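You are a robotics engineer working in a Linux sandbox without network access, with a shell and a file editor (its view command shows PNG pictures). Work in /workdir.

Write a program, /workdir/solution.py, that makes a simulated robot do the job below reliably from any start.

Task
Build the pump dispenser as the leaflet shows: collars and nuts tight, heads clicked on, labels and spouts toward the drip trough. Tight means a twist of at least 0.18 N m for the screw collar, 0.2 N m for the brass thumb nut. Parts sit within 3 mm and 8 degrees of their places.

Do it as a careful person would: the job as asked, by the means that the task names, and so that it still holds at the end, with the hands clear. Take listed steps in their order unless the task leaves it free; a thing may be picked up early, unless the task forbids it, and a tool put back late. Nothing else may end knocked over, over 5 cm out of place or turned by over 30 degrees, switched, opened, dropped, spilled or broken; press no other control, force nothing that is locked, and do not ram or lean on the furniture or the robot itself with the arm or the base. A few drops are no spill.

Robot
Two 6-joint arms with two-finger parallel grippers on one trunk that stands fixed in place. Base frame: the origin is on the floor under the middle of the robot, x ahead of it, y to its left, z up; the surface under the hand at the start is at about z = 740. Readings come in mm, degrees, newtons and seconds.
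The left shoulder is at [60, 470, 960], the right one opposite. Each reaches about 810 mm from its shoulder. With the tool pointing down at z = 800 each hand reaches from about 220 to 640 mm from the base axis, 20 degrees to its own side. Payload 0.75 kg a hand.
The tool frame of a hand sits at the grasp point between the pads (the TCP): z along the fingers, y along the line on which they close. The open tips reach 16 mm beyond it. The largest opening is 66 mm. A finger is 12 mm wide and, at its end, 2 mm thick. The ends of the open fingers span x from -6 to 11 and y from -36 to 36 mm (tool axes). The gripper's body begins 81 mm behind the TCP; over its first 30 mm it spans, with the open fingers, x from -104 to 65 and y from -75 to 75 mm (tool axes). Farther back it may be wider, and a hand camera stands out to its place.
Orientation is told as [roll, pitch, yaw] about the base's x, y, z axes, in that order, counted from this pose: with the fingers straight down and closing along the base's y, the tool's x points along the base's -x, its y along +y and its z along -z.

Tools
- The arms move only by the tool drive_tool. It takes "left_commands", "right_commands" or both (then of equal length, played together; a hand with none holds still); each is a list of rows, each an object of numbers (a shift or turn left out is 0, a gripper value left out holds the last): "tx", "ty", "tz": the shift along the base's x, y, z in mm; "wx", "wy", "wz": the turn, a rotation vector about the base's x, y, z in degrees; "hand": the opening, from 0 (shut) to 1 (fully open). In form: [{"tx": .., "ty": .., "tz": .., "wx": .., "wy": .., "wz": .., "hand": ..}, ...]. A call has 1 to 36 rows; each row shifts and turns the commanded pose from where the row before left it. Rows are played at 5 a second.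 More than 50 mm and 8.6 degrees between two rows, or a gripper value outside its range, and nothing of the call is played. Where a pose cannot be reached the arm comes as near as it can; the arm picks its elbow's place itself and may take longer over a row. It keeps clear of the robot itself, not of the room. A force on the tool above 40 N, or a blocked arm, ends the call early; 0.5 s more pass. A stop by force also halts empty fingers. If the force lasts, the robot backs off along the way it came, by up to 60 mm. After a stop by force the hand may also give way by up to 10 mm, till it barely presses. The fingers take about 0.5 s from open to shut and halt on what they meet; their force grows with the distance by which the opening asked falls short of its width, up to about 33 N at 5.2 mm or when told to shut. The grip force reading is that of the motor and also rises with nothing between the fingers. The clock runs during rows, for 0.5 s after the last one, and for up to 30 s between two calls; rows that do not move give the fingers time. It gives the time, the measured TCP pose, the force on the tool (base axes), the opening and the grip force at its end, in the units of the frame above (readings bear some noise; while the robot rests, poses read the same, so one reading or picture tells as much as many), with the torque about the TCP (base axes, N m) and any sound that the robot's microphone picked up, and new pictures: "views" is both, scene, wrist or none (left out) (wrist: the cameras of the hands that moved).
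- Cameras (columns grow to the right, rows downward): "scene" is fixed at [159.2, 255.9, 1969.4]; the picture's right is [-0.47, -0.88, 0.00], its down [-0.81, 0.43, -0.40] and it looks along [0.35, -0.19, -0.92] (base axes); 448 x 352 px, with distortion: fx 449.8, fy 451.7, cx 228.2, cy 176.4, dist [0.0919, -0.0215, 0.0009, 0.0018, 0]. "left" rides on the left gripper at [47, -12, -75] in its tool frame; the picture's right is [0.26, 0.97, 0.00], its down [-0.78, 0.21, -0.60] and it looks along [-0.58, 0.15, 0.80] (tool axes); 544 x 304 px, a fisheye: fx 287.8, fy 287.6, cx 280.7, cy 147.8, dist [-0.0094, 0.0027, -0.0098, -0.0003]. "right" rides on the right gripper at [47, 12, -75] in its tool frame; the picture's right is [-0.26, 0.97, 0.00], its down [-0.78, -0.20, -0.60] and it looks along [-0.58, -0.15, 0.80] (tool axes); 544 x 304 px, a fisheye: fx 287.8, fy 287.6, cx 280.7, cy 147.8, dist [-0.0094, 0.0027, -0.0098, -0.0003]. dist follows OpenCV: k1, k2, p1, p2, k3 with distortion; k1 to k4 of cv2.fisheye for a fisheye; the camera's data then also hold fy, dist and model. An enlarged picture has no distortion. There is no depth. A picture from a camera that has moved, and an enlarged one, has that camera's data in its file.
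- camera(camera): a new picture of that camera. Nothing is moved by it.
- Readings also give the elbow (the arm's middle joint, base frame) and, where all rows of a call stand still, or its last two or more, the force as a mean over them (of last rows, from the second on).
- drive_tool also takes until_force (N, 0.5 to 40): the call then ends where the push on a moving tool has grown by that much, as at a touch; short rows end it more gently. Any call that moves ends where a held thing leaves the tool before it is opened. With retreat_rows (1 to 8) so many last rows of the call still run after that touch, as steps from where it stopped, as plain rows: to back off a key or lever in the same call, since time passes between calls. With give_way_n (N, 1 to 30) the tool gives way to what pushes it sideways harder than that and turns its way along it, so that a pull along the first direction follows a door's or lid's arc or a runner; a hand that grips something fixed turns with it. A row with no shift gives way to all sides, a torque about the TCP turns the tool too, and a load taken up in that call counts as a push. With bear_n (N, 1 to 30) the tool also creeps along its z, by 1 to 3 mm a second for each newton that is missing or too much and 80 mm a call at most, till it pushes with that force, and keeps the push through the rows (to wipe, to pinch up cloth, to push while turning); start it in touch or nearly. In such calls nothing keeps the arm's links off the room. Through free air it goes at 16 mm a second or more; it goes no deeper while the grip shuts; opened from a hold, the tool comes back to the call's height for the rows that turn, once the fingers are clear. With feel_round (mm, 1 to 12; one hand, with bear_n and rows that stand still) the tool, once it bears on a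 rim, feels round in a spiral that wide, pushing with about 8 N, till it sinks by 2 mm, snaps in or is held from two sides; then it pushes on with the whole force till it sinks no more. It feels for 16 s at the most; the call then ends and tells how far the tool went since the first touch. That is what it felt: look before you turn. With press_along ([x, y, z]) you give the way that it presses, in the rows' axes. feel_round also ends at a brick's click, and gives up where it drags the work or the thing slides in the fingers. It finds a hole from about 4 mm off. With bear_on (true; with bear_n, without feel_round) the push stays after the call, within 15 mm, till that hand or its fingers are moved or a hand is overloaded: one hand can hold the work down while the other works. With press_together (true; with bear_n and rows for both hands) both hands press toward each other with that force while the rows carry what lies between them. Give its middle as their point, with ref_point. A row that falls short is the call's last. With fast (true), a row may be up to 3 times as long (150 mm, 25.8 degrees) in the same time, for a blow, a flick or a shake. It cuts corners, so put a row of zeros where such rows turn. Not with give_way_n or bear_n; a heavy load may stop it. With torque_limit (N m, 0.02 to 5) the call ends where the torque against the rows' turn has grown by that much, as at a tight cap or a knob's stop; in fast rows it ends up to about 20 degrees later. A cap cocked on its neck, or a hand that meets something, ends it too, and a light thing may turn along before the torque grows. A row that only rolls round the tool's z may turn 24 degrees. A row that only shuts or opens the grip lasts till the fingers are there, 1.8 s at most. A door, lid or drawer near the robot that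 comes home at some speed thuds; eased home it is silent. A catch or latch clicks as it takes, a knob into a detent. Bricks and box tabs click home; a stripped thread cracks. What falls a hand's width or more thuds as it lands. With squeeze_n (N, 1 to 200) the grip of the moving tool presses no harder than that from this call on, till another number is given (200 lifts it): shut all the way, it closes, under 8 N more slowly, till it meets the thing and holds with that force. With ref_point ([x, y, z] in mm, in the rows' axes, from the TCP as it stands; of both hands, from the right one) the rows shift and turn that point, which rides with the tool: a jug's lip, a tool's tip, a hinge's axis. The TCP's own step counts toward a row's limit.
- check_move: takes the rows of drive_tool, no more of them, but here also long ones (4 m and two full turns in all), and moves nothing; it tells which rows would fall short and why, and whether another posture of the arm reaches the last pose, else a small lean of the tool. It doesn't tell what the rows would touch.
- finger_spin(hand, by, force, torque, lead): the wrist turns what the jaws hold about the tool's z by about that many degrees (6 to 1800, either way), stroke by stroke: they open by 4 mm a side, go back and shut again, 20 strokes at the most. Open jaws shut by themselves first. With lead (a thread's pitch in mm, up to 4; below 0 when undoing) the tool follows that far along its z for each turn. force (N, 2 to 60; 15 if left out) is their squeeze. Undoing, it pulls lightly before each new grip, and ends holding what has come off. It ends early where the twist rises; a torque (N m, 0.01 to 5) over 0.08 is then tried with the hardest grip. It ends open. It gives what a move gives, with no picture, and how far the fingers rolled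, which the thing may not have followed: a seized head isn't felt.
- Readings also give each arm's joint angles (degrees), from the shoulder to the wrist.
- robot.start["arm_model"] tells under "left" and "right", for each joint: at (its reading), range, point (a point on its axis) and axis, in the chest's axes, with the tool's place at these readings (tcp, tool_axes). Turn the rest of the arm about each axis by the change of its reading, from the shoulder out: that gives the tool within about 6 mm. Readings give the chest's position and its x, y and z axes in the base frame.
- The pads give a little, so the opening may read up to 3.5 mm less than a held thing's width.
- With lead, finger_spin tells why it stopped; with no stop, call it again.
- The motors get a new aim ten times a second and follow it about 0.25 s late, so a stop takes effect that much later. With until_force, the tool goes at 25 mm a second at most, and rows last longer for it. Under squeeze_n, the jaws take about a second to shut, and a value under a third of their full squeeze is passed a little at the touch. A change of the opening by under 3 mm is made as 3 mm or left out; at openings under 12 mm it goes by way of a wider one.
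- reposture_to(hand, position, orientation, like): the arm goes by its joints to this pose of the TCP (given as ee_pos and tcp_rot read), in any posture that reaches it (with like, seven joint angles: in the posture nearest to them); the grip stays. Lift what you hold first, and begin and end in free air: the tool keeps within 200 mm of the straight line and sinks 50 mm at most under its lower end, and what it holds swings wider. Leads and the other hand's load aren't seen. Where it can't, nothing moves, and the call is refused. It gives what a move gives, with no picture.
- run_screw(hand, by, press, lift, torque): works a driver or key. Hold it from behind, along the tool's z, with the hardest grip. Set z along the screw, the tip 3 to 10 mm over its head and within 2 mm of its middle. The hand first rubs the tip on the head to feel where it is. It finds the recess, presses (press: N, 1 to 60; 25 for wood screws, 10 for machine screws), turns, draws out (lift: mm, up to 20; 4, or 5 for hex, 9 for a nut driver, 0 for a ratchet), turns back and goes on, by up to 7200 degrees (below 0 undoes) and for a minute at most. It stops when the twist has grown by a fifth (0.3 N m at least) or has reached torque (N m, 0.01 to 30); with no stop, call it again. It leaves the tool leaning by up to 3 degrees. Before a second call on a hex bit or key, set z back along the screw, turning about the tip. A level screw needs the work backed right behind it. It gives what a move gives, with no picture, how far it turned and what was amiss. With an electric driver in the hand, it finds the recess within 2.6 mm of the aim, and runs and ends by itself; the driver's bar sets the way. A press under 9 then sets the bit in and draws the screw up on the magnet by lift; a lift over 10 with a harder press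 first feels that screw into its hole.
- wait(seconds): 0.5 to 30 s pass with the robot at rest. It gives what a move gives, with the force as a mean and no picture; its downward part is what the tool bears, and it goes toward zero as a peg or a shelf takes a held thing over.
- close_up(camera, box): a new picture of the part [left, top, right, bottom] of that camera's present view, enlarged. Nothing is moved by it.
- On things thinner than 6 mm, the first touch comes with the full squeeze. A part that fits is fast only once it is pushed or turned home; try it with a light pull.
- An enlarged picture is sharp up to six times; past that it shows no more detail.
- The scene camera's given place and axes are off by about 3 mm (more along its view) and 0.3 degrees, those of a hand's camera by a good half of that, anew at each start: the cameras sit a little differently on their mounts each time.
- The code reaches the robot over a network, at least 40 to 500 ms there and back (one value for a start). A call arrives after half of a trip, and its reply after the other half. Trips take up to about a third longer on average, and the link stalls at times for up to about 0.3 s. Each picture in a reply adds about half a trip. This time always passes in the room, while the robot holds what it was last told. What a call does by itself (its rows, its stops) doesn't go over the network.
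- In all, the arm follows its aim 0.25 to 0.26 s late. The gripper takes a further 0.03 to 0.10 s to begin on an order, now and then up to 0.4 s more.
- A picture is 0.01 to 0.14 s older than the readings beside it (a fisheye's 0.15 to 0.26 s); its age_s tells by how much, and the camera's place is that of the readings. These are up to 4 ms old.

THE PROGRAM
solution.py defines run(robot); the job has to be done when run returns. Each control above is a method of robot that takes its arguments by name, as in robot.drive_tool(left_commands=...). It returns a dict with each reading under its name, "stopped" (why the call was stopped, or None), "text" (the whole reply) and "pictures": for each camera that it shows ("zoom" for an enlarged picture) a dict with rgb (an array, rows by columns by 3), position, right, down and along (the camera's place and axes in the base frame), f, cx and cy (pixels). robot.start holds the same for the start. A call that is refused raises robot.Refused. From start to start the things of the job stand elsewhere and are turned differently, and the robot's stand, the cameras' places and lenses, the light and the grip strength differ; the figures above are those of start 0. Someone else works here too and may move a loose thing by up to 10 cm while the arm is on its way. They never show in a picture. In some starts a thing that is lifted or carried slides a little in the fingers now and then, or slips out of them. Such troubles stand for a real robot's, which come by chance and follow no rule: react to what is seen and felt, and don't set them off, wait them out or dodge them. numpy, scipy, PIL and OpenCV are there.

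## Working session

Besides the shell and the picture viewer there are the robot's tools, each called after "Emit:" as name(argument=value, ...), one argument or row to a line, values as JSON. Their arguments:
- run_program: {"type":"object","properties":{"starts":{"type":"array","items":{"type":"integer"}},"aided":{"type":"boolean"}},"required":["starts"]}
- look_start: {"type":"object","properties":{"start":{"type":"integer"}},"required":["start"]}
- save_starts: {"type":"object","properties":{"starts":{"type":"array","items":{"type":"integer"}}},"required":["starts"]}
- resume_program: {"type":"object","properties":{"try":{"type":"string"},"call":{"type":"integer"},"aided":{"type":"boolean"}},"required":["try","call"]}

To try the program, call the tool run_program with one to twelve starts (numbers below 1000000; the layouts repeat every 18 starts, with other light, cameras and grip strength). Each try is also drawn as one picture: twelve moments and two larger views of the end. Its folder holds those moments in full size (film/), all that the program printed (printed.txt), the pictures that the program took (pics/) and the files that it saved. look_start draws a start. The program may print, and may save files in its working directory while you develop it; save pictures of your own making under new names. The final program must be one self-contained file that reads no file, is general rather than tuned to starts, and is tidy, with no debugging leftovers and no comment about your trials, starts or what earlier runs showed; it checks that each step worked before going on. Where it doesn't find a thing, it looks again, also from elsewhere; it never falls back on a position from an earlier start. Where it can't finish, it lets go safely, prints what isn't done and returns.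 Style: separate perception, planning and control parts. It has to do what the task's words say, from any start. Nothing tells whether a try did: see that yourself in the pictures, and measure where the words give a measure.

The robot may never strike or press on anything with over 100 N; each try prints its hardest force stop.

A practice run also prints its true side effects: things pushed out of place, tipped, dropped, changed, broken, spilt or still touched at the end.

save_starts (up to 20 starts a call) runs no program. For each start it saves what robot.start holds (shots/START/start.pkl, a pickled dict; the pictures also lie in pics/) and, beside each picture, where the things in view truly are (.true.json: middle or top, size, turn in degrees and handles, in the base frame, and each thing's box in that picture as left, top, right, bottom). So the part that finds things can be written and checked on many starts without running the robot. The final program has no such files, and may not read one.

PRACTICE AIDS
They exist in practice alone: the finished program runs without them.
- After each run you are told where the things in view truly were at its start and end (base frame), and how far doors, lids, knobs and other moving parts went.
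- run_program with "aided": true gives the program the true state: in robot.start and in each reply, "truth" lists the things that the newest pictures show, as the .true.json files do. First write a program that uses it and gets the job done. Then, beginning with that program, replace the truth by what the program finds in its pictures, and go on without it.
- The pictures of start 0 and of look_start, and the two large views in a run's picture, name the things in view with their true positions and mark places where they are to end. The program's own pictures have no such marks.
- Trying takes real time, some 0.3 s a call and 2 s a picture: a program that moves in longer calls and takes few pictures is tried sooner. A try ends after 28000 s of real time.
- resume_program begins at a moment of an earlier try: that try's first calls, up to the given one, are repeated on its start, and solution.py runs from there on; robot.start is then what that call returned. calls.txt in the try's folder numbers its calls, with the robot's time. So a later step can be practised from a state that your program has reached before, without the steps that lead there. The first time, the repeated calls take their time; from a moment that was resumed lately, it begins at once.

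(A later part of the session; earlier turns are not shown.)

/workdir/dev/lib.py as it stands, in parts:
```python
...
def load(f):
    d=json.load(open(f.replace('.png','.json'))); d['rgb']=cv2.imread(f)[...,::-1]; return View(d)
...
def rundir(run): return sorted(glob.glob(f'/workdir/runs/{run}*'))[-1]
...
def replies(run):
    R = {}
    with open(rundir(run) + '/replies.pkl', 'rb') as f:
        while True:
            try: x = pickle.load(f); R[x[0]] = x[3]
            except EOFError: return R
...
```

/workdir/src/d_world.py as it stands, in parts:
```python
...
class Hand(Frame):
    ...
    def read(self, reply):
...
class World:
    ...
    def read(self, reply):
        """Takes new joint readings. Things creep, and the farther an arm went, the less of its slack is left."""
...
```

```bash
cd /workdir && cat src/i_fasten* src/j_job*
```

```text
# ======================================================================================
# Control: fastening a part that the fingers hold in its place
# ======================================================================================

class Screwing:
    """Runs a collar or nut down its thread with a light grip, and tightens it with a hard one."""

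    FRICTION = 0.11     # N m of the twist's reading that the wrist takes itself
    RESERVE = 0.11      # N m beyond what counts as tight

    def __init__(self, arm, place):
        self.arm, self.hand, self.place = arm, arm.hand, place
        self.thing, self.kind = place.thing, place.kind

    def posture(self, wrist):
        tool = pose_of((*self.place.pose[:2, 3], self.thing.grip_point[2] + PAD[2]), TOOL_DOWN)
        return np.r_[self.hand.readings_for(tool)[:5], wrist]

    def askew(self):
        """Whether the wrist is off the thread's axis, as after the part has slid in the fingers."""
        square = tool_pose(self.arm.side, self.posture(self.hand.joints[5]))
        return np.linalg.norm(twist_between(self.hand.reading, square) * (1, 1, 0.7, 1, 1, 0)) > 4.5

    def turn(self, angle):
        self.place.wound += angle
        sink = np.clip(self.place.miss(self.thing)[2], 0, angle / 360 * self.kind.thread)
        self.thing.local = shifted(self.thing.local, -sink * UP)
        self.arm.follow([self.posture(self.hand.joints[5] - angle)], push=-1.5 * UP)

    def ease_off(self):
        """Lets go of all strain. If the hand has strayed, it has dragged the stand along."""
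        self.arm.bear_down()
        stray = (apply(self.hand.pose, PAD) - self.thing.grip_point) * (1, 1, 0)
        self.arm.world.loosen(self.place.stand, (0.5 + np.linalg.norm(stray) / 2) * np.array([1, 1, 0, 0, 0, 0.4]))
        self.arm.world.constrain(self.thing, self.hand, shifted(self.thing.pose, stray), (2.5, 2.5, 100, 100, 100, 100))

    def wind_back(self):
        arm, place = self.arm, self.place
        self.ease_off()
        arm.set_opening(self.thing.handle.release)
        arm.follow([self.posture(self.hand.joints[5]), self.posture(WRIST_TURN)])
        arm.world.loosen(self.thing, (0, 0, 1, 0, 0, 0))
        arm.world.loosen(place.host, 0.4 * ON_TABLE)
        arm.look(self.thing, place.host, place.stand)
        centred = self.posture(WRIST_TURN)
        if np.linalg.norm(tool_pose(arm.side, centred)[:2, 3] - self.hand.reading[:2, 3]) > 1:
            arm.follow([centred])

    def free_angle(self):
        """How far it surely still turns freely, by the turns made and by how high it is seen to stand."""
        by_count = 360 * self.place.proud / self.kind.thread - self.place.wound - 30
        return max(by_count, 360 * (self.place.miss(self.thing)[2] - 3.5) / self.kind.thread)

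    def run_down(self):
        for _ in range(10):
            if self.hand.joints[5] < 0 or self.askew():
                self.wind_back()
            if self.free_angle() < 45:
                return
            self.arm.set_opening(0, squeeze=9)
            self.turn(min(self.free_angle(), self.hand.joints[5] + WRIST_TURN))

    def tighten(self):
        """Turns on in small steps until it is tight or the pads slip, and gives the greatest twist."""
        self.arm.set_opening(0)
        twists = [0.0]
        while (twists[-1] < self.kind.tight + self.RESERVE and np.sum(np.greater(twists, 0.13)) < 5
               and self.hand.joints[5] > 15 - WRIST_TURN):
            self.turn(6 if twists[-1] > 0.13 else 15)
            twists.append(self.hand.twist - self.FRICTION)
        return max(twists)

    def run(self):
        self.run_down()
        peaks = [self.tighten()]
        while peaks[-1] < self.kind.tight + self.RESERVE and len(peaks) < 6:
            self.wind_back()
            peaks.append(self.tighten())
        self.ease_off()
        return max(peaks) > self.kind.tight


def rub_in(arm, place):
    """Slides a part round under light pressure, so that an edge that lies on a rail drops off it."""
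    middle = shifted(arm.hand.pose, -place.miss(place.thing)[:3])
    strokes = [(-11, 0), (-11, -8), (9, -8), (9, 8), (-11, 8), (0, 0)] @ place.pose[:3, :2].T
    arm.follow([arm.hand.readings_for(shifted(middle, stroke)) for stroke in strokes], 4, push=-3 * UP)
    arm.bear_down()
    arm.world.put(place.thing, place.host, place.thing.local, (2, 2, 3, 1.5, 4, 1))


def snaps_on(arm):
    """Presses down ever harder until a snap is heard."""
    for force in (14, 21, 28, 35, 42, 48):
        if "snap" in arm.heard or arm.hand.push > 32:
            break
        arm.bear_down(force)
    arm.bear_down()
    return "snap" in arm.heard


def press_with_fingertips(arm, head):
    """Presses on a head from above, for when it slips in the grip before it snaps."""
    def tool(height):
        tips = (*head.position[:2], head.skin[:, 2].max() + height)
        return shifted(arm.hand.pose, tips - apply(arm.hand.pose, (4, 0, TIP_Z)))

    arm.go(tool(8), opening=3)
    arm.align(lambda: tool(8), [head], 1.0)
    arm.go(tool(-2), 6, push=TOUCH)
    snapped = snaps_on(arm)
    arm.go(tool(25), opening=head.handle.approach)
    arm.world.loosen(head, (1, 1, 4, 1, 1, 3))
    return snapped


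# ======================================================================================
# The job
# ======================================================================================

class Job(Robot):
    LAID_OUT = (STAND, SHAMPOO, BODY_WASH, RACK, BAR, CONDITIONER, TROUGH) + 3 * (HEAD,) + 3 * (COLLAR,) + 2 * (NUT,)

    def __init__(self, robot):
        super().__init__(robot)
        self.leaflet, self.cradle = Thing(self.world, LEAFLET), Thing(self.world, CRADLE)
        self.laid_out = [Thing(self.world, kind) for kind in self.LAID_OUT]
        self.tubes = [Thing(self.world, TUBE) for _ in SLEEVE_YS]
        self.stand, self.rack, self.bar = (self.laid_out[self.LAID_OUT.index(kind)] for kind in (STAND, RACK, BAR))
        self.builder = self.arms[BUILDER]
        self.places = leaflet_places(self.stand)

    def take_stock(self):
        """Finds all things, and calibrates each hand against them."""
        world = self.world
        for arm in self.arms.values():
            arm.get_in_step()
        self.clear_view(TABLE_AREA)
        if self.leaflet.lost:
            overview = Sight(world, View(self.robot.camera(camera="scene")["pictures"]["scene"]), world.scene)
            overview.find(self.leaflet, TABLE_AREA + [(300, 0), (150, 0)])
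        if not self.locate(self.laid_out):
            raise Setback("not found: " + ", ".join(thing.kind.name for thing in self.laid_out if thing.lost))
        world.put(self.cradle, None, shifted(self.bar.pose, -CRADLE_TOP * UP), 3 * ON_TABLE)
        for tube, y in zip(self.tubes, SLEEVE_YS):
            world.put(tube, self.rack, pose_of((0, y, SLEEVE_TOP)), (1.5, 1.5, 0.3, 0.5, 0.5, 0.1))
        for side, thing in (("right", self.bar), ("left", self.stand)):
            sight = self.peer_at(thing.position + (-60, 0, 0), thing, side=side)
            (sight or self.arms[side].sight()).calibrate()

    def bring_stand(self, leeway=-4.0):
        """Clears the way and drags the stand until the builder reaches all of it."""
        for _ in range(20):
            if beyond_reach(self.stand.pose) < leeway:
                return
            legs = stand_route(self.world, self.stand)
            drag = legs and plan_drag(self.world, self.stand, legs[0])
            if not drag:
                break
            rooms = drag_room(self.stand, drag, legs)
            blocking = in_the_way(self.world, self.stand, *rooms)
            if not blocking:
                self.drag(self.stand, drag)
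            elif not any(self.shift(thing, np.vstack(rooms)) for thing in blocking):
                break
            self.recover()
        raise Setback("the stand cannot be brought into reach")

    def plan_fit(self, place, thing):
        return plan_carry(self.world, self.builder.hand, thing, place.pose, place.rims[0] + 12, True)

    def fetch(self, place):
        """Has the builder pick up a part for a place, after those out of its reach or fallen were set up for it."""
        used = [other.thing for other in self.places if other.done]
        parts = [place.thing] if place.thing else [thing for thing in self.world.all(place.kind) if thing not in used]
        for thing in 5 * parts:
            if self.plan_fit(place, thing).cost == np.inf and self.shift(thing):
                self.recover()
        if place.kind in FLASKS:
            self.read_label(parts[0])
        carry = min((self.plan_fit(place, thing) for thing in parts), key=lambda carry: carry.cost)
        if carry.cost == np.inf:
            raise Setback(f"no {place.kind.name} can be taken to its place")
        self.pick(carry)

    def take_hold(self, place):
        """Grips a part that is in its place already, and turns it to face the right way."""
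        carry = self.plan_fit(place, place.thing)
        if carry.cost == np.inf:
            raise Setback(f"the {place.kind.name} cannot be gripped in its place")
        arm = self.grasp(carry)
        back = twist_about(place.thing.position, place.miss(place.thing) * (0, 0, 0, 0, 0, -1))
        arm.go(back @ arm.hand.pose, push=TOUCH)
        place.thing.local = spun(place.thing.local, yaw_of(back))

    def fit(self, place):
        """One part of the leaflet. After a setback, it goes on from where the part has got to."""
        self.bring_stand(leeway=12)
        thing = place.thing = next(filter(place.bears, self.world.all(place.kind)), None)
        if not (thing and place.seats(thing) and (place.fast or not place.proud)):
            self.builder.heard = ""
            if thing and place.proud and place.holds(thing):
                self.take_hold(place)
            else:
                self.fetch(place)
                self.insert(self.builder, place)
            self.fasten(place)
        self.check(place)

    def fasten(self, place):
        """Screws or presses the gripped part home, if it needs that, and lets go of it."""
        arm, thing = self.builder, place.thing
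        thing.fitted = True
        try:
            if place.proud and not place.fast:
                place.fast = Screwing(arm, place).run() if place.kind.thread else snaps_on(arm)
            if place.kind is TROUGH:
                rub_in(arm, place)
        finally:
            self.release(arm, thing)
            self.world.loosen(self.stand, 0.5 * ON_TABLE)
        if place.kind is HEAD:
            self.world.loosen(thing, (0, 0, 5, 0, 0, 0))
            if not place.fast and arm.look(thing, self.stand).confirms(thing):
                place.fast = press_with_fingertips(arm, thing)

    def check(self, place):
        """Sees that a part sits right: from where the hand is, or else from elsewhere."""
        thing = place.thing
        if not (self.builder.look(thing, self.stand).confirms(thing) and place.seats(thing)) or place.kind is TROUGH:
            self.world.loosen(thing, (2, 2, 3, 3, 3, 4))
            sights = [self.peer_at(thing.grip_point, thing, self.stand, azimuth=yaw_of(self.stand.pose) + side)
                      for side in place.sides]
            thing.lost = not any(sight and sight.confirms(thing) for sight in sights)
            self.recover()
        if place.kind in FLASKS and place.holds(thing):
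            self.read_label(thing)
        if not place.seats(thing):
            raise Setback(f"the {place.kind.name} does not sit right")
        if place.kind.thread and not place.fast:
            raise Setback(f"the {place.kind.name} does not get tight")
        place.done = thing.fitted = True

    def inspect(self):
        """A last look from the front; a head that has been turned since it was fitted is turned back."""
        heads = [place for place in self.places if place.kind is HEAD]
        for place in heads:
            self.world.loosen(place.thing, (0, 0, 0, 0, 0, 6))
        self.peer_at(heads[1].thing.position, *(place.thing for place in heads), azimuth=yaw_of(self.stand.pose))
        for place in heads:
            place.done = place.seats(place.thing)
            if not place.done:
                self.fit(place)

    def put_away(self, arm):
        """Frees a hand: a tube goes back into the rack, anything else onto the table."""
        thing = arm.hand.held
        if thing.kind is TUBE:
            self.insert(arm, free_sleeve(self.world, self.rack))
            self.release(arm, thing)
        else:
            self.set_down(arm, itertools.islice(free_spots(self.world, arm.hand, thing), 20))

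    def recover(self):
        """Finds what has been lost, and frees the hands."""
        things = self.laid_out + self.tubes
        for thing in 3 * things:
            if thing.lost and not self.search_for(thing):
                break
        for thing in things:
            if thing.lost:
                raise Setback(f"the {thing.kind.name} cannot be found")
        for arm in self.arms.values():
            if arm.hand.held:
                self.put_away(arm)

    def steps(self):
        fits = [functools.partial(self.fit, place) for place in self.places]
        return [self.take_stock, self.bring_stand, *fits, self.inspect]

    def attempt(self, step, tries=7):
        """Does a step, trying again after each setback."""
        for left in reversed(range(tries)):
            try:
                if step != self.take_stock:
                    self.recover()
                return step()
            except Setback as setback:
                if not left:
                    raise
                print(f"Trying again, as {setback}.")

    def wind_up(self):
        """Lets go of what is held, takes the hands clear and tells what is left undone."""
        for arm in self.arms.values():
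            with contextlib.suppress(Setback):
                if arm.hand.held:
                    self.put_away(arm)
            with contextlib.suppress(Setback):
                arm.rest()
        undone = [place.kind.name for place in self.places if not place.done]
        print("Not done: " + ", ".join(undone) + "." if undone else "The dispenser is built.")


def run(robot):
    job = Job(robot)
    try:
        for step in job.steps():
            job.attempt(step)
    except Setback as setback:
        print(f"Giving up, as {setback}.")
    finally:
        job.wind_up()
```

```bash
cd /workdir && cat dev/fake.py dev/fk dev/foot.py dev/lib.py dev/ed.py dev/ev; nproc; ls runs 2>/dev/null | tail -15; ls
```

```text
# kinematic stand-in for the robot: tests planning and paths with perfect knowledge
exec(open('/workdir/dev/lib.py').read())
import traceback
class Fake:
    class Refused(Exception): pass
    def __init__(s,n):
        s.start=pickle.load(open(f'/workdir/shots/{n%18}/start.pkl','rb')); s.t=0; s.calls=0
        s.q={h:np.delete(s.start[h+'_joint angles'],2) for h in SIDES}; s.cmd={h:tool_pose(h,s.q[h]) for h in SIDES}; s.w={h:66. for h in SIDES}; s.g=Give(); s.notes=[]
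    def reply(s):
        r=dict(stopped=None,text='',time=s.t); s.calls+=1
        for h in SIDES:
            P=tool_pose(h,s.q[h]); r[h+'_ee_pos']=P[:3,3]; r[h+'_tcp_rot']=Rotation.from_matrix(P[:3,:3]@TOOL_DOWN).as_euler('xyz',degrees=True); r[h+'_width']=s.w[h]; r[h+'_torque']=r[h+'_ft_force']=np.zeros(3); r[h+'_joint angles']=np.insert(s.q[h],2,0)
        return r
    def step(s,h):
        a=joints_for(h,s.cmd[h])
        if a[2]<13 or a[1]>70 or abs(a[5])>175 or a[4]<8 or a[4]>126: s.notes.append(f'LIMIT {a.round()}')
        a=a+s.g.expected(gravity_load(h,s.q[h]),np.zeros(6)); s.q[h]=np.clip(s.q[h],a-s.g.terms[:,2],a+s.g.terms[:,2])
    def drive_tool(s,**k):
        for h in SIDES:
            rows=k.get(h+'_commands')
            if not rows: continue
            s.t+=len(rows)*.2+.7; w=s.job.world; hand=w.hands[h]; worst=(99,)
            skins=[(t,t.skin) for t in w.all() if t is not hand.held]
            for r in rows:
                tw=np.array([r.get(x,0) for x in Arm.ROW_KEYS]); assert np.linalg.norm(tw[:3])<50 and np.linalg.norm(tw[3:])<(25.8 if k.get('fast') else 8.6)
                s.cmd[h]=twist_about(s.cmd[h][:3,3],tw)@s.cmd[h]; s.step(h); P=tool_pose(h,s.q[h])
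                if 'hand' in r:
                    near=[t for t in w.all() if t.handle and np.linalg.norm(t.grip_point-apply(P,PAD))<8]
                    s.w[h]=max(r['hand']*66,near[0].handle.width-1 if near else 0)
                for t,sk in skins:
                    if np.linalg.norm(t.position-P[:3,3])<450 and (not t.handle or np.linalg.norm(t.grip_point-apply(P,PAD))>25) and not(t.kind is STAND and s.w[h]<1):
                        worst=min(worst,(round(clearance(P,s.w[h],sk),1),t.kind.name))
            if worst[0]<4: s.notes.append(f'{worst[1]} {worst[0]}')
        return s.reply()
    def reposture_to(s,hand,position,orientation,like):
        s.cmd[hand]=pose_of(position,Rotation.from_euler('xyz',orientation,degrees=True).as_matrix()@TOOL_DOWN); s.step(hand); s.t+=1.2; return s.reply()
    def camera(s,camera): return s.start
class Stub:
    def confirms(s,t): return True
    def calibrate(s): pass
    def printed(s,f,face): return abs(wrap(yaw_of(f.pose)+face))<45
    def track(s,*a,**k): return s
Arm.sight=lambda s:Stub()
Place.seats=lambda s,t:np.linalg.norm(s.miss(t)[:3])<7
def rub_in(a,p): pass
def trace(cls,name,f):
    old=getattr(cls,name)
    def new(s,*a,**k):
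        print(' ',f(s,*a),end='')
        try: return old(s,*a,**k)
        finally:
            if s.robot.notes: print(' !',list(dict.fromkeys(s.robot.notes))[:3],end=''); s.robot.notes.clear()
    setattr(cls,name,new)
trace(Robot,'pick',lambda s,c:f'{c.hand.side[0].upper()}:{c.thing.kind.name.split()[0 if c.thing.kind in FLASKS else -1][:4]}({c.cost:.1f} t{180-tilt_of(c.grip):.0f})')
trace(Robot,'set_down',lambda s,a,p:'>' if not isinstance(p,tuple) or p[0][0,3]>320 else f'x{p[0][0,3]:.0f}')
trace(Robot,'drag',lambda s,st,d:f'DRAG {d.hand.side} c{d.cost:.1f} y{d.hook[1,3]:.0f} t{180-tilt_of(d.hook):.0f} {d.shift[:2].round()}')
trace(Robot,'insert',lambda s,*a:'')
trace(Robot,'peer_at',lambda s,*a:'o')
Screwing.run=lambda s:(s.turn(0),setattr(s.thing,'local',shifted(s.thing.local,-s.place.miss(s.thing)[2]*UP)),s.wind_back(),s.turn(320),True)[-1]
def snaps_on(arm):
    h=min(arm.world.all(HEAD),key=lambda t:np.linalg.norm(t.position-arm.hand.position)); h.local=shifted(h.local,-2.5*UP); return True
def main(n):
    found=pickle.load(open(f'/workdir/keep/s{18+n%18}/found.pkl','rb'))
    if n%18==13: found+=[('screw collar',upright(333,-133)),('screw collar',upright(340,-281)),('thumb nut',upright(400,-380))]
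    def find(sight,t,area=None):
        i=[a for a,_ in found].index(t.kind.name); r.job.world.put(t,None,found.pop(i)[1],np.ones(6)*.1); return True
    Sight.find=find; Robot.locate=lambda s,things,area=None:all([find(None,t) for t in things])
    r=Fake(n); r.job=j=Job(r); t0=time.time(); print('==',n,end='')
    for h in j.world.hands.values(): j.world.covariance[h.joint_block,h.joint_block]*=1e-6
    try:
        for i,st in enumerate(j.steps()):
            st()
            if i==0: im=topview(j.world,col=(200,200,200))
    except Setback as e: print(' SETBACK',e)
    cv2.imwrite(f'/tmp/top{n}.png',topview(j.world,im)); globals()['J']=j
    print(f'\n   sim {r.t:.0f}s calls {r.calls} cpu {time.time()-t0:.0f}s')
if __name__=='__main__':
    for n in map(int,sys.argv[1:]): main(n)
#!/bin/bash
# planning test on all layouts, brief output
cd /workdir; export OMP_NUM_THREADS=1; (python dev/fake.py 0 1 2 3 4 5 6 7 8 > /tmp/f1.txt 2>&1 & python dev/fake.py 9 10 11 12 13 14 15 16 17 > /tmp/f2.txt 2>&1; wait)
cat /tmp/f1.txt /tmp/f2.txt | tr -d '\n' | sed "s/==/\n/g" | sed "s/  */ /g; s/ t0)/)/g; s/[LR]:[a-z]*([0-2]\.[0-9]\( t[12].\)\?)//g; s/ [>o]//g; s/'stand [0-9.]*',\?//g; s/! \[ *\]//g; s/L:tube([23]\.. t..)//g; s/L:trou(6..)//; s/'stand -[0-4]\..',\?//g; s/! \[ *\]//g; s/L:tube([345][^)]*)//g; s/! \['stand -2.4'\]//; s/calls.*//; s/  */ /g" | cut -c1-400

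# ---------------------------------------------------------------- development harness
import pickle, time, os, traceback
np.set_printoptions(suppress=True, linewidth=200, precision=1)
_L = dict(n=0, t=0, job=None, step=0, truth=None)
os.makedirs('ov', exist_ok=True); os.makedirs('ck', exist_ok=True)
def log(*a):
    with open('log.txt', 'a') as f: print(f"{_L['n']:4d} {_L['t']:5.0f}", *a, file=f)
def short(t): return t.kind.name.split()[0 if t.kind in FLASKS else -1][:5]
class _Proxy:
    def __init__(s, r): s._r = r; s.start = r.start; s.Refused = r.Refused
    def __getattr__(s, name):
        def f(**k):
            try: r = getattr(s._r, name)(**k)
            except s.Refused as e: log('REFUSED', name, e); raise
            _L['n'] += 1; _L['t'] = r.get('time', _L['t']); _L['last'] = r if 'time' in r else _L.get('last')
            if r.get('truth'): _L['truth'] = r['truth']
            with open('replies.pkl', 'ab') as o: pickle.dump((_L['n'], name, k, {a: b for a, b in r.items() if a != 'pictures'}), o)
            extra = [l for l in r['text'].split('\n') if l and not l.startswith(('left_', 'right_', 'time', 'chest', 'left joints', 'right joints', 'stops so', 'truth'))]
            if extra and name not in ('camera', 'close_up'): log('  >', name, {a: b for a, b in k.items() if 'comm' not in a and name != 'reposture_to'} or '', ' | '.join(extra)[:330])
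            return r
        return f
_G = {k: v for k, v in globals().items() if isinstance(v, Kind) or isinstance(v, type) and v.__module__ == Kind.__module__}
class _P(pickle.Pickler):
    def persistent_id(s, o):
        if isinstance(o, _Proxy): return 'robot'
        if isinstance(o, (Kind, type)): return next((k for k, v in _G.items() if v is o), None)
def checkpoint(name, *args):
    with open(f"ck/{_L['n']}.pkl", 'wb') as f: _P(f).dump((_L['job'], _L['step'], name, args))
def hook(cls, name, before=None, after=None):
    old = getattr(cls, name, None)
    if old is None: return
    def new(s, *a, **k):
        x = before(s, *a, **k) if before else None
        r = old(s, *a, **k)
        if after: after(s, r, x, *a, **k)
        return r
    setattr(cls, name, new)
def _overlay(sight, s=2):
    v = sight.view; im = cv2.resize(v.rgb[..., ::-1], None, fx=s, fy=s, interpolation=cv2.INTER_CUBIC)
    for t, q in sight.quality.items():
        if t.lost: continue
        seen = outline(v, sight.camera.pose, [t.body], sight.screens(t))
        for p in seen.pixels: cv2.circle(im, tuple(np.round(((p + .5) * s - .5) * 16).astype(int)), 12, (0, 255, 0) if q > .5 else (0, 0, 255), -1, cv2.LINE_AA, 4)
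    cv2.imwrite(f"ov/{_L['n']:03d}.jpg", im)
def _pre(s, *w):
    ov, s.world.overview = s.world.overview, None; lab, s.view.lab = s.view.lab, None
    with open(f"ck/s{_L['n']}.pkl", 'wb') as f: _P(f).dump((s, w))
    s.world.overview, s.view.lab = ov, lab
    return time.process_time(), {t: inverse(s.camera.pose) @ t.pose for t in w}
def _post(s, r, x, *w):
    o = ''
    for t in dict.fromkeys(w):
        d = twist_between(s.camera.pose @ x[1][t], t.pose)
        o += f" {short(t)} {s.quality.get(t, -1):.2f} d{np.linalg.norm(d[:3]):.1f}/{np.linalg.norm(d[3:]):.1f}"
    log(f'  look {time.process_time() - x[0]:.1f}s', o, '|', ' '.join(f'{short(t)[:3]}{q * 100:.0f}' for t, q in s.quality.items() if t not in w)); _overlay(s)
hook(Sight, 'track', _pre, _post)
hook(Sight, 'find', None, lambda s, r, x, t, *a, **k: (log('  find', short(t), r and f'{s.quality[t]:.2f}', t.position.round(), round(yaw_of(t.pose)), round(tilt_of(t.pose))) if _L['step'] or not r else 0, _overlay(s, 1)))
hook(Sight, 'recall', None, lambda s, r, x, t: log('  recall', short(t), r, round(s.quality.get(t, -1), 2)) if t in s.quality else 0)
hook(Sight, 'calibrate', lambda s: s.camera.local, lambda s, r, x: log('  mount', twist_between(x, s.camera.local)))
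def _went(s, r, x, postures, pace=45, opening=None, push=None, **k):
    free = push is None
    e = twist_between(tool_pose(s.side, postures[-1]), tool_pose(s.side, s.hand.joints)); d = np.linalg.norm(s.hand.position - x)
    log(f"  move {s.side[0]} {d:.0f}{'' if free else ' touch'} err", e, '' if free else _L['last'][s.side + '_ft_force'], '' if free else f'tw {s.hand.twist:.2f}')
hook(Arm, 'follow', lambda s, *a, **k: s.hand.position, _went)
hook(Arm, 'set_opening', None, lambda s, r, x, o, *a, **k: log('  opening', o, *a, s.hand.opening, _L['last'][s.side + '_gripper_force']))
hook(Robot, 'pick', lambda s, c: log('PICK', c.hand.side, short(c.thing), c.thing.position.round(), f'cost {c.cost:.1f} tilt {180 - tilt_of(c.grip):.0f}'))
hook(Robot, 'set_down', lambda s, a, p: a.hand.held, lambda s, r, x, a, p: log('SETDOWN', x.position[:2], 'LOST' if x.lost else ''))
hook(Robot, 'drag', lambda s, st, d: log('DRAG', d.hand.side, st.position, round(yaw_of(st.pose)), d.shift, f'tilt {180 - tilt_of(d.hook):.0f} y {d.hook[1, 3]:.0f}'), lambda s, r, x, st, d: log('  stand', st.position, round(yaw_of(st.pose)), round(beyond_reach(st.pose))))
hook(Setback, '__init__', lambda s, *a: log('SETBACK', *a))
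def _off(place, thing): return place.miss(thing)
hook(Place, 'miss', None, lambda s, r, x, t: log('  miss', r, _tr(s)) if traceback.extract_stack()[-3].name != '_off' else 0)
hook(Robot, 'insert', lambda s, a, p: (log('INSERT', short(p), 'ck'), checkpoint('_ins', a, p)))
Job._ins = lambda s, a, p: (s.insert(a, p), s.fasten(p), s.check(p))
Job._fin = lambda s, p: (s.fasten(p), s.check(p))
Job.parts = property(lambda s: s.laid_out + s.tubes)
hook(Job, 'fasten', lambda s, p: (log('FINISH', short(p), 'ck', _off(p, p.thing)[:3]), checkpoint('_fin', p)))
hook(Job, 'recover', lambda s: (log('RECOVER ck', [short(t) for t in s.parts if t.lost]), checkpoint(None)) if any(t.lost or t.parent in s.world.hands.values() for t in s.parts) else 0)
hook(Robot, 'read_label', lambda s, f: yaw_of(f.pose), lambda s, r, x, f: log('  label', short(f), round(x), '->', round(yaw_of(f.pose))))
def _fatal(s, *a):
    if 'cannot be found' in a[0] or 'not found' in a[0]: raise RuntimeError(a[0])
hook(Setback, '__init__', None, lambda s, r, x, *a: _fatal(s, *a))
def _tr(place):
    c = [t for t in _L['truth'] or [] if place.kind.name in t['name'] and np.linalg.norm(t['centre'][:2] - place.pose[:2, 3]) < 35]
    return f"T {c[0]['foot_top_z'][0]:.0f} y{c[0]['yaw']:.0f} t{c[0]['tilt']:.0f}" if c else ''
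def _truth(place):
    T = {}
    for t in _L['truth'] or []: T.setdefault(t['name'], []).append(t)
    st = T.get('dispenser stand')
    if st:
        P = inverse(upright(*st[0]['centre'][:2], yaw=st[0]['yaw'] + 90))
        for n in T:
            if place.kind.name in n: log('  truth', [(apply(P, t['centre'])[:2].round(1).tolist(), t['foot_top_z'], round(wrap(t['yaw'] - st[0]['yaw']))) for t in T[n] if np.linalg.norm(apply(P, t['centre'])[:2]) < 125])
def migrate(world, run):
    if int(run[:3]) > 26: return
    st = [t for t in world.things if t.kind is STAND][0]; st.local = st.local @ pose_of((3, 0, 0))
    for t in world.things:
        if t.parent is st: t.local = pose_of((-3, 0, 0)) @ t.local
        if t.handle and not hasattr(t.handle, 'release'): t.handle = t.kind.handles[0]
def run(robot):
    robot = _Proxy(robot); name = None
    if CFG.get('resume'):
        class U(pickle.Unpickler):
            def persistent_load(s, k): return robot if k == 'robot' else _G[k]
        job, first, name, args = U(open(CFG['resume'], 'rb')).load(); _L['n'] = CFG['call']; _L['last'] = robot.start
        migrate(job.world, CFG['resume'].split('/')[3])
        for t in job.world.things:
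            if t.handle: t.handle = min(t.kind.handles, key=lambda h: np.abs(np.subtract(h.point, t.handle.point)).sum())
        for p, q in zip(job.places, leaflet_places(job.stand)): p.offset, p.rims, p.proud, p.sides, p.leeway = q.offset, q.rims, q.proud, q.sides, q.leeway
        log('resumed; drift', [np.abs(np.delete(robot.start[h + '_joint angles'], 2) - job.world.hands[h].joints).max().round(2) for h in SIDES]); job.world.read(robot.start)
    else: job, first = Job(robot), 0
    _L['job'] = job
    try:
        for i, step in enumerate(job.steps()):
            if i < first or i in CFG.get('skip', ()): continue
            _L['step'] = i; log('STEP', i, 'ck'); checkpoint(None)
            if i > CFG.get('until', 99): break
            if name and i == first:
                try: getattr(job, name)(*args); step = None
                except Setback:
                    if CFG.get('strict'): raise
            if step: job.attempt(step) if hasattr(job, 'attempt') and not CFG.get('strict') else step()
            if 2 <= i < 2 + len(job.places): p = job.places[i - 2]; log('DONE', short(p), _off(p, p.thing)); _truth(p)
    except Exception as e:
        log(traceback.format_exc()[-700:] if not isinstance(e, Setback) else 'GAVE UP'); print('FAILED', repr(e))
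    if hasattr(job, 'wind_up') and 'until' not in CFG: job.wind_up()
    log('END', *[f'{h.side} {h.calibration}' for h in job.world.hands.values()])
import sys,json,glob,pickle,time,os
for _f in sorted(glob.glob('/workdir/src/[a-y]_*.py')): exec(compile(open(_f).read(),_f,'exec'))
sys.path.insert(0,'/workdir/dev'); from montage import montage
np.set_printoptions(suppress=True,linewidth=200,precision=2)
def load(f):
    d=json.load(open(f.replace('.png','.json'))); d['rgb']=cv2.imread(f)[...,::-1]; return View(d)
def overlay(sight,s=1,things=None):
    v=sight.view; im=cv2.resize(v.rgb[...,::-1],None,fx=s,fy=s,interpolation=cv2.INTER_CUBIC)
    h=cv2.resize(v.hidden.astype(np.uint8),im.shape[1::-1])>0; im[h,0]=np.minimum(im[h,0].astype(int)+50,255)
    for t in things or sight.world.all():
        seen=outline(v,sight.camera.pose,[t.body],sight.screens(t)); q=sight.quality.get(t)
        c=(255,255,0) if q is None else (0,255,0) if q>.5 else (0,0,255)
        for p in seen.pixels: cv2.circle(im,tuple(np.round(((p+.5)*s-.5)*16).astype(int)),8,c,-1,cv2.LINE_AA,4)
    return im
def truth(s):
    th={}
    for c in ('scene','left','right'):
        for t in json.load(open(f'/workdir/shots/{s%18}/pics/000_{c}.true.json'))['things']: th[(t['name'],tuple(t['centre']))]=t
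    out=[]
    for t in th.values():
        P=upright(*t['centre'][:2],t['foot_top_z'][0],t['yaw']+90)
        if 'head' in t['name']: P=P@pose_of((18.5,0,0))
        out.append((t['name'],P))
    return out

_G = {k: v for k, v in globals().items() if isinstance(v, Kind) or isinstance(v, type) and v.__module__ == Kind.__module__}
class _U(pickle.Unpickler):
    def persistent_load(s, k): return None if k == 'robot' else _G[k]
def rundir(run): return sorted(glob.glob(f'/workdir/runs/{run}*'))[-1]
def migrate(world, run):
    if int(run[:3]) > 26: return
    st = [t for t in world.things if t.kind is STAND][0]; st.local = st.local @ pose_of((3, 0, 0))
    for t in world.things:
        if t.parent is st: t.local = pose_of((-3, 0, 0)) @ t.local
        if t.handle and not hasattr(t.handle, 'release'): t.handle = t.kind.handles[0]
def sight_at(run, n):
    s, w = _U(open(f'{rundir(run)}/ck/s{n}.pkl', 'rb')).load(); migrate(s.world, run)
    s.view.lab = cv2.GaussianBlur(cv2.cvtColor(s.view.rgb.astype(np.float32) / 255, cv2.COLOR_RGB2Lab), (0, 0), 0.7)
    return s, w
def sight_numbers(run): return sorted(int(f.split('/s')[-1][:-4]) for f in glob.glob(rundir(run) + '/ck/s*.pkl'))
def replies(run):
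    R = {}
    with open(rundir(run) + '/replies.pkl', 'rb') as f:
        while True:
            try: x = pickle.load(f); R[x[0]] = x[3]
            except EOFError: return R
def topview(world, im=None, col=None):
    im = np.full((330, 640, 3), 255, np.uint8) if im is None else im
    P = lambda p: (int((650 - p[1]) / 2), int((850 - p[0]) / 2))
    for h in SIDES:
        for r in (540, 700): cv2.circle(im, P(shoulder(h)), r // 2, (200, 220, 200), 1)
    cv2.rectangle(im, P(TABLE_AREA[0]), P(TABLE_AREA[1]), (180, 180, 180))
    for t in world.all():
        for p in t.skin: cv2.circle(im, P(p), 0, col or {SHAMPOO: (0, 120, 255), BODY_WASH: (0, 150, 0), NUT: (0, 180, 220), STAND: (200, 0, 0), BAR: (0, 0, 200)}.get(t.kind, (0, 0, 0)), 1)
    return im
def replay(run, a, b, each):
    """re-tracks the recorded pictures from checkpoint a to call b"""
    job, first, name, args = _U(open(f'{rundir(run)}/ck/{a}.pkl', 'rb')).load(); R = replies(run); ns = set(sight_numbers(run)); migrate(job.world, run)
    for p, q in zip(job.places, leaflet_places(job.stand)): p.offset, p.rims, p.proud = q.offset, q.rims, q.proud
    for n in range(a + 1, b + 1):
        if n in ns:
            s, w = sight_at(run, n); w = [job.world.things[s.world.things.index(t)] for t in w]
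            s2 = Sight(job.world, s.view, job.world.frames[s.world.frames.index(s.camera)]); each(n, s2, w, job, args)
        elif 'left_ee_pos' in R[n]: job.world.read(R[n])
def sub(f,a,b):
    f='/workdir/src/'+f if '/' not in f else f
    import glob; f=glob.glob(f+'*')[0]
    s=open(f).read(); assert s.count(a)==1,(f,s.count(a),a); open(f,'w').write(s.replace(a,b))
def between(f,a,b,new):
    import glob; f=glob.glob('/workdir/src/'+f+'*')[0]
    s=open(f).read(); assert s.count(a)==1,(f,s.count(a),a); i=s.index(a); j=s.index(b,i+1) if b else len(s); open(f,'w').write(s[:i]+new+s[j:])
#!/bin/bash
# ev run [from to]: main events
grep 'PICK\|INSERT\|FINISH\|DONE\|  >\|SETBACK\|find\|DRAG\|RECOVER\|recall\|[0-9]   stand\|SETDOWN\|label' /workdir/runs/$1*/log.txt | awk -v a=${2:-0} -v b=${3:-9999} '$1>=a&&$1<=b' | cut -c1-${4:-125}
2
027_start87
028_start87
029_start87
030_start87
031_start87
032_start105
032_start41
032_start49
032_start80
033_start37
033_start39
033_start40
033_start43
033_start47
033_start48
dev
keep
pics
runs
shots
solution.py
src
start0
view
```

```bash
cd /workdir && dev/ev 033_start43 0 9999 220 | head -60; grep -h "DRAG\|[0-9]   stand" runs/03[23]*/log.txt | cut -c1-130
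```

```text
  18    29 PICK left shamp [429. 122. 740.] cost 0.2 tilt 0
  33    56 SETDOWN [564.7 328.6] 
  33    56 PICK left condi [527.  92. 740.] cost 0.8 tilt 12
  50    84 SETDOWN [475.4 436.7] 
  50    84 PICK left troug [433. -27. 740.] cost 1.4 tilt 12
  53    92 SETBACK the drip trough is not where it was
  53    92 RECOVER ck ['troug']
  56    99   find troug 0.91 [372. -12. 740.] 9 0
  56    99 PICK left troug [372. -12. 740.] cost 0.6 tilt 0
  71   126 SETDOWN [343.4 409.2] 
  71   126 DRAG right [606.4 -98.7 739.9] -15 [-151.6  136.5    0. ] tilt 32 y 1
  80   146   > drive_tool  stopped in row 8 (right hand): the arm was blocked (hand on something outside); the commanded pose is now the measured one
  80   146 SETBACK the right arm stopped: stopped in row 8 (right hand): the arm was blocked (hand on something outside); the commanded pose is now the measured one
  80   146 DRAG right [608.6 -96.8 739.8] -14 [-60.   0.   0.] tilt 32 y 2
  91   166   stand [532.9 -85.6 739.8] -16 257
  91   166 DRAG right [532.9 -85.6 739.8] -16 [-112.4  124.8    0. ] tilt 16 y 1
  95   176   > drive_tool  stopped in row 8 (right hand): the arm was blocked; the commanded pose is now the measured one
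  95   176 SETBACK the right arm stopped: stopped in row 8 (right hand): the arm was blocked; the commanded pose is now the measured one
  95   176 DRAG right [532.5 -85.4 739.8] -16 [-112.4  124.8    0. ] tilt 24 y 0
 103   190   > drive_tool  stopped in row 8 (right hand): the arm was blocked (hand on something outside); the commanded pose is now the measured one
 103   190 SETBACK the right arm stopped: stopped in row 8 (right hand): the arm was blocked (hand on something outside); the commanded pose is now the measured one
 103   190 PICK left body [435. 301. 740.] cost 0.3 tilt 0
 122   223 SETDOWN [413.5 559.6] 
 122   223 DRAG right [531.3 -85.4 739.7] -16 [-49.4  68.    0. ] tilt 16 y 1
 129   238   > drive_tool  stopped in row 8 (right hand): the arm was blocked; the commanded pose is now the measured one
 129   238 SETBACK the right arm stopped: stopped in row 8 (right hand): the arm was blocked; the commanded pose is now the measured one
 129   238 DRAG right [530.  -84.8 739.7] -16 [-34.2  76.7   0. ] tilt 16 y 2
 135   250   > drive_tool  stopped in row 8 (right hand): the arm was blocked (hand on something outside); the commanded pose is now the measured one
 135   250 SETBACK the right arm stopped: stopped in row 8 (right hand): the arm was blocked (hand on something outside); the commanded pose is now the measured one
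 135   250 DRAG right [529.6 -84.8 739.7] -16 [-34.2  76.7   0. ] tilt 16 y 3
 143   264   > drive_tool  stopped in row 10 (right hand): the arm was blocked (hand on something outside); the commanded pose is now the measured one
 143   264 SETBACK the right arm stopped: stopped in row 10 (right hand): the arm was blocked (hand on something outside); the commanded pose is now the measured one
  78   142 DRAG left [578.9  86.3 740. ] 0 [-180.    0.    0.] tilt 24 y -0
  88   170   stand [383.   86.8 739.9] -1 45
  88   170 DRAG left [383.   86.8 739.9] -1 [ 0. 80.  0.] tilt 8 y -4
  95   187   stand [379.6 156.  739.9] 3 -8
  48    86 DRAG left [515.7  38.9 739.9] -4 [-45.7 215.2   0. ] tilt 16 y -3
  56   108   stand [471.4 256.3 740. ] 11 -2
  71   134 DRAG left [469.8 254.  740. ] 11 [-16.2  11.8   0. ] tilt 0 y -1
  79   150   stand [457.3 261.8 740. ] 11 -17
  63    96 DRAG left [573.9  27.8 739.9] -4 [-153.9  170.9    0. ] tilt 40 y -0
  71   118   stand [425.2 194.  739.9] -2 -12
  67   112 DRAG left [600.  42. 740.] -1 [-60.   0.   0.] tilt 40 y -1
  77   136   stand [536.9  45.2 739.9] 0 175
  77   136 DRAG left [536.9  45.2 739.9] 0 [-133.8  148.6    0. ] tilt 24 y -2
  84   154   stand [402.2 194.4 739.9] 1 -24
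  82   126 DRAG left [593.4  44.4 739.9] -18 [-53.4  38.8   0. ] tilt 40 y -0
  92   151   stand [537.2  80.5 739.9] -19 125
  92   151 DRAG left [537.2  80.5 739.9] -19 [-121.4   88.2    0. ] tilt 16 y -0
  99   168   stand [424.3 150.8 739.9] -4 17
 114   192 DRAG left [423.7 154.5 739.9] -4 [-4.2 39.8  0. ] tilt 8 y -4
 122   209   stand [418.2 187.7 739.8] 1 -9
  65    96 DRAG left [585.4 108.4 739.9] -1 [-71.1 218.7   0. ] tilt 24 y -3
  73   116   stand [518.6 332.2 739.9] 16 7
 103   161 DRAG left [517.  332.  739.9] 16 [-15.  26.   0.] tilt 8 y -4
 111   176   stand [503.6 355.8 739.9] 20 -13
  65   103 DRAG left [581.6  40.7 739.9] -32 [-97.1  70.5   0. ] tilt 32 y -0
  73   124   stand [482.7 111.3 739.9] -39 44
  73   124 DRAG left [482.7 111.3 739.9] -39 [-46.8  52.    0. ] tilt 0 y -0
  80   140   stand [434.  160.4 739.9] -38 -24
  71   126 DRAG right [606.4 -98.7 739.9] -15 [-151.6  136.5    0. ] tilt 32 y 1
  80   146 DRAG right [608.6 -96.8 739.8] -14 [-60.   0.   0.] tilt 32 y 2
  91   166   stand [532.9 -85.6 739.8] -16 257
  91   166 DRAG right [532.9 -85.6 739.8] -16 [-112.4  124.8    0. ] tilt 16 y 1
  95   176 DRAG right [532.5 -85.4 739.8] -16 [-112.4  124.8    0. ] tilt 24 y 0
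 122   223 DRAG right [531.3 -85.4 739.7] -16 [-49.4  68.    0. ] tilt 16 y 1
 129   238 DRAG right [530.  -84.8 739.7] -16 [-34.2  76.7   0. ] tilt 16 y 2
 135   250 DRAG right [529.6 -84.8 739.7] -16 [-34.2  76.7   0. ] tilt 16 y 3
  73   155 DRAG left [599.   85.5 740. ] -17 [-120.    0.    0.] tilt 32 y -0
  83   183   stand [471.   93.8 740. ] -17 74
  83   183 DRAG left [471.   93.8 740. ] -17 [-127.2   27.     0. ] tilt 0 y 0
  90   202   stand [353.6 132.3 740. ] -24 -35
  82   133 DRAG left [587.6  26.5 739.7] 23 [-131.1   95.2    0. ] tilt 48 y -1
  92   159   stand [464.  121.7 739.7] 26 89
  92   159 DRAG left [464.  121.7 739.7] 26 [-81.7  73.6   0. ] tilt 0 y -4
  99   176   stand [393.  196.  739.7] 30 -13
```

```bash
cd /workdir && cat > /tmp/a.py <<'E'
exec(open('/workdir/dev/lib.py').read())
def full(run):
    R = {}
    with open(rundir(run) + '/replies.pkl', 'rb') as f:
        while True:
            try: x = pickle.load(f); R[x[0]] = x
            except EOFError: return R
R=full('033_start43')
for n in (79,80,87,88,89,94,95,102,103):
    _,name,k,r=R[n]
    if 'right_ee_pos' not in r: continue
    rows=k.get('right_commands',[])
    print(n,r['time'],r['right_ee_pos'],r['right_ft_force'],r['right_joint angles'],r['stopped'] and r['stopped'][:20])
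    print('   ',np.cumsum([[x['tx'],x['ty'],x['tz']] for x in rows],0)[:10].round().tolist())
E
python /tmp/a.py; cat dev/tab.py | head -20; python - <<'E'
import json
for s in range(18):
    for t in json.load(open(f'/workdir/shots/{s}/pics/000_scene.true.json'))['things']:
        if 'stand' in t['name']: print(s,t['centre'],round(t['yaw']+90))
E
```

```text
79 143.7 [631.9, -116.3, 779.5] [-14.5, -9.6, 2.4] [35.8, 67.2, 0.0, 35.2, -17.0, 55.1, 39.1] None
    [[-1.0, 0.0, 0.0], [2.0, 0.0, -4.0], [8.0, 1.0, -12.0], [16.0, 1.0, -24.0], [23.0, 2.0, -34.0], [29.0, 2.0, -42.0], [30.0, 2.0, -44.0], [31.0, 2.0, -45.0], [31.0, 2.0, -45.0]]
80 145.9 [613.8, -102.2, 777.5] [8.5, 6.2, -0.9] [37.0, 65.0, 0.0, 39.5, -14.3, 53.5, 44.2] stopped in row 8 (ri
    [[-2.0, 5.0, 6.0], [-30.0, 36.0, -3.0], [-58.0, 67.0, -13.0], [-65.0, 71.0, -13.0], [-75.0, 78.0, -13.0], [-85.0, 85.0, -14.0], [-94.0, 93.0, -14.0], [-105.0, 99.0, -14.0], [-114.0, 106.0, -14.0], [-124.0, 114.0, -14.0]]
87 158.1 [617.6, -101.7, 780.0] [-12.1, -8.9, 2.3] [35.2, 60.8, 0.0, 48.5, -8.6, 42.8, 19.6] None
    [[3.0, -3.0, -9.0], [7.0, -3.0, -16.0], [14.0, -0.0, -26.0], [22.0, 2.0, -38.0], [28.0, 5.0, -47.0], [30.0, 5.0, -50.0], [31.0, 6.0, -51.0], [31.0, 6.0, -51.0]]
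88 161.8 [546.5, -106.7, 785.1] [22.9, 6.9, 3.7] [39.6, 47.2, 0.0, 75.1, -17.0, 31.0, 35.7] None
    [[-1.0, 5.0, 9.0], [-19.0, 19.0, -1.0], [-37.0, 32.0, -12.0], [-39.0, 32.0, -12.0], [-46.0, 31.0, -12.0], [-53.0, 30.0, -12.0], [-61.0, 29.0, -12.0], [-69.0, 28.0, -13.0], [-78.0, 27.0, -13.0], [-87.0, 26.0, -13.0]]
89 163.9 [564.9, -106.0, 778.6] [-9.2, -6.6, 2.0] [38.5, 50.8, 0.0, 69.2, -15.4, 33.3, 29.5] None
    [[21.0, -13.0, 8.0], [42.0, -26.0, 17.0], [47.0, -26.0, 14.0], [57.0, -26.0, 11.0], [60.0, -26.0, 11.0], [62.0, -26.0, 10.0], [62.0, -26.0, 10.0]]
94 174.0 [551.6, -100.7, 778.5] [-12.2, -9.0, 1.6] [38.3, 59.7, 0.0, 47.0, -4.8, 62.4, 30.7] None
    [[1.0, 2.0, 4.0], [3.0, 1.0, -4.0], [7.0, 2.0, -18.0], [11.0, 2.0, -32.0], [15.0, 2.0, -45.0], [16.0, 3.0, -50.0], [16.0, 3.0, -51.0], [16.0, 3.0, -51.0]]
95 176.2 [538.4, -85.1, 779.1] [10.9, 9.8, -1.2] [39.3, 59.4, 0.0, 47.2, -1.6, 62.4, 35.0] stopped in row 8 (ri
    [[-4.0, 3.0, 3.0], [-32.0, 31.0, -3.0], [-60.0, 59.0, -10.0], [-67.0, 67.0, -3.0], [-75.0, 77.0, -0.0], [-87.0, 82.0, -14.0], [-96.0, 91.0, -14.0], [-105.0, 99.0, -14.0], [-114.0, 107.0, -14.0], [-123.0, 115.0, -14.0]]
102 188.1 [545.8, -100.4, 777.4] [-10.5, -8.8, 2.6] [42.0, 57.6, 0.0, 52.7, -17.0, 58.4, 55.2] None
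    [[3.0, -5.0, -11.0], [6.0, -6.0, -17.0], [11.0, -6.0, -28.0], [17.0, -6.0, -42.0], [22.0, -6.0, -54.0], [24.0, -6.0, -58.0], [25.0, -6.0, -60.0], [25.0, -6.0, -60.0]]
103 190.2 [538.8, -92.6, 773.0] [10.8, 10.4, -1.2] [41.9, 58.4, 0.0, 51.3, -13.1, 59.4, 58.9] stopped in row 8 (ri
    [[-3.0, 3.0, 0.0], [-31.0, 29.0, -8.0], [-60.0, 56.0, -17.0], [-68.0, 63.0, -17.0], [-77.0, 71.0, -17.0], [-86.0, 79.0, -17.0], [-96.0, 88.0, -17.0], [-105.0, 96.0, -17.0], [-114.0, 104.0, -17.0], [-123.0, 113.0, -17.0]]
import json,glob,pickle
for s in range(18):
    st=pickle.load(open(f'shots/{s}/start.pkl','rb'))
    th={}
    for c in ('scene','left','right'):
        for t in json.load(open(f'shots/{s}/pics/000_{c}.true.json'))['things']:
            th[(t['name'],tuple(t['centre']))]=t
    p=st['pictures']['scene']
    print('==',s,'cam',p['position'],'f',p['f'],p['rgb'].shape,'L',st['left_ee_pos'],st['left_tcp_rot'],'R',st['right_ee_pos'],st['right_tcp_rot'],'sh',st['arm_model']['left']['point'][1],st['chest position'], 'wrist',st['pictures']['left']['rgb'].shape,st['pictures']['left']['f'])
    by={}
    for (n,c),t in sorted(th.items()):
        by.setdefault(n,[]).append((int(c[0]),int(c[1]),int(c[2]),int(t['yaw'])))
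    print('   ',' | '.join(f"{n.split()[0] if 'flask' in n else n.split()[-1]} {v}" for n,v in by.items()))
0 [573.0, 53.0, 812.0] 5
1 [597.0, 42.0, 812.0] -18
2 [519.0, 119.0, 812.0] 5
3 [586.0, 109.0, 812.0] -1
4 [580.0, 42.0, 812.0] -32
5 [520.0, 39.0, 812.0] -4
6 [575.0, 65.0, 812.0] 8
7 [605.0, -96.0, 812.0] -14
8 [602.0, 42.0, 812.0] 0
9 [582.0, 130.0, 812.0] 23
10 [596.0, 97.0, 812.0] -15
11 [601.0, 86.0, 812.0] -16
12 [588.0, 26.0, 812.0] 23
13 [572.0, 29.0, 812.0] -3
14 [604.0, 134.0, 812.0] -27
15 [580.0, 83.0, 812.0] 0
16 [534.0, 94.0, 812.0] -3
17 [538.0, 56.0, 812.0] -6
```

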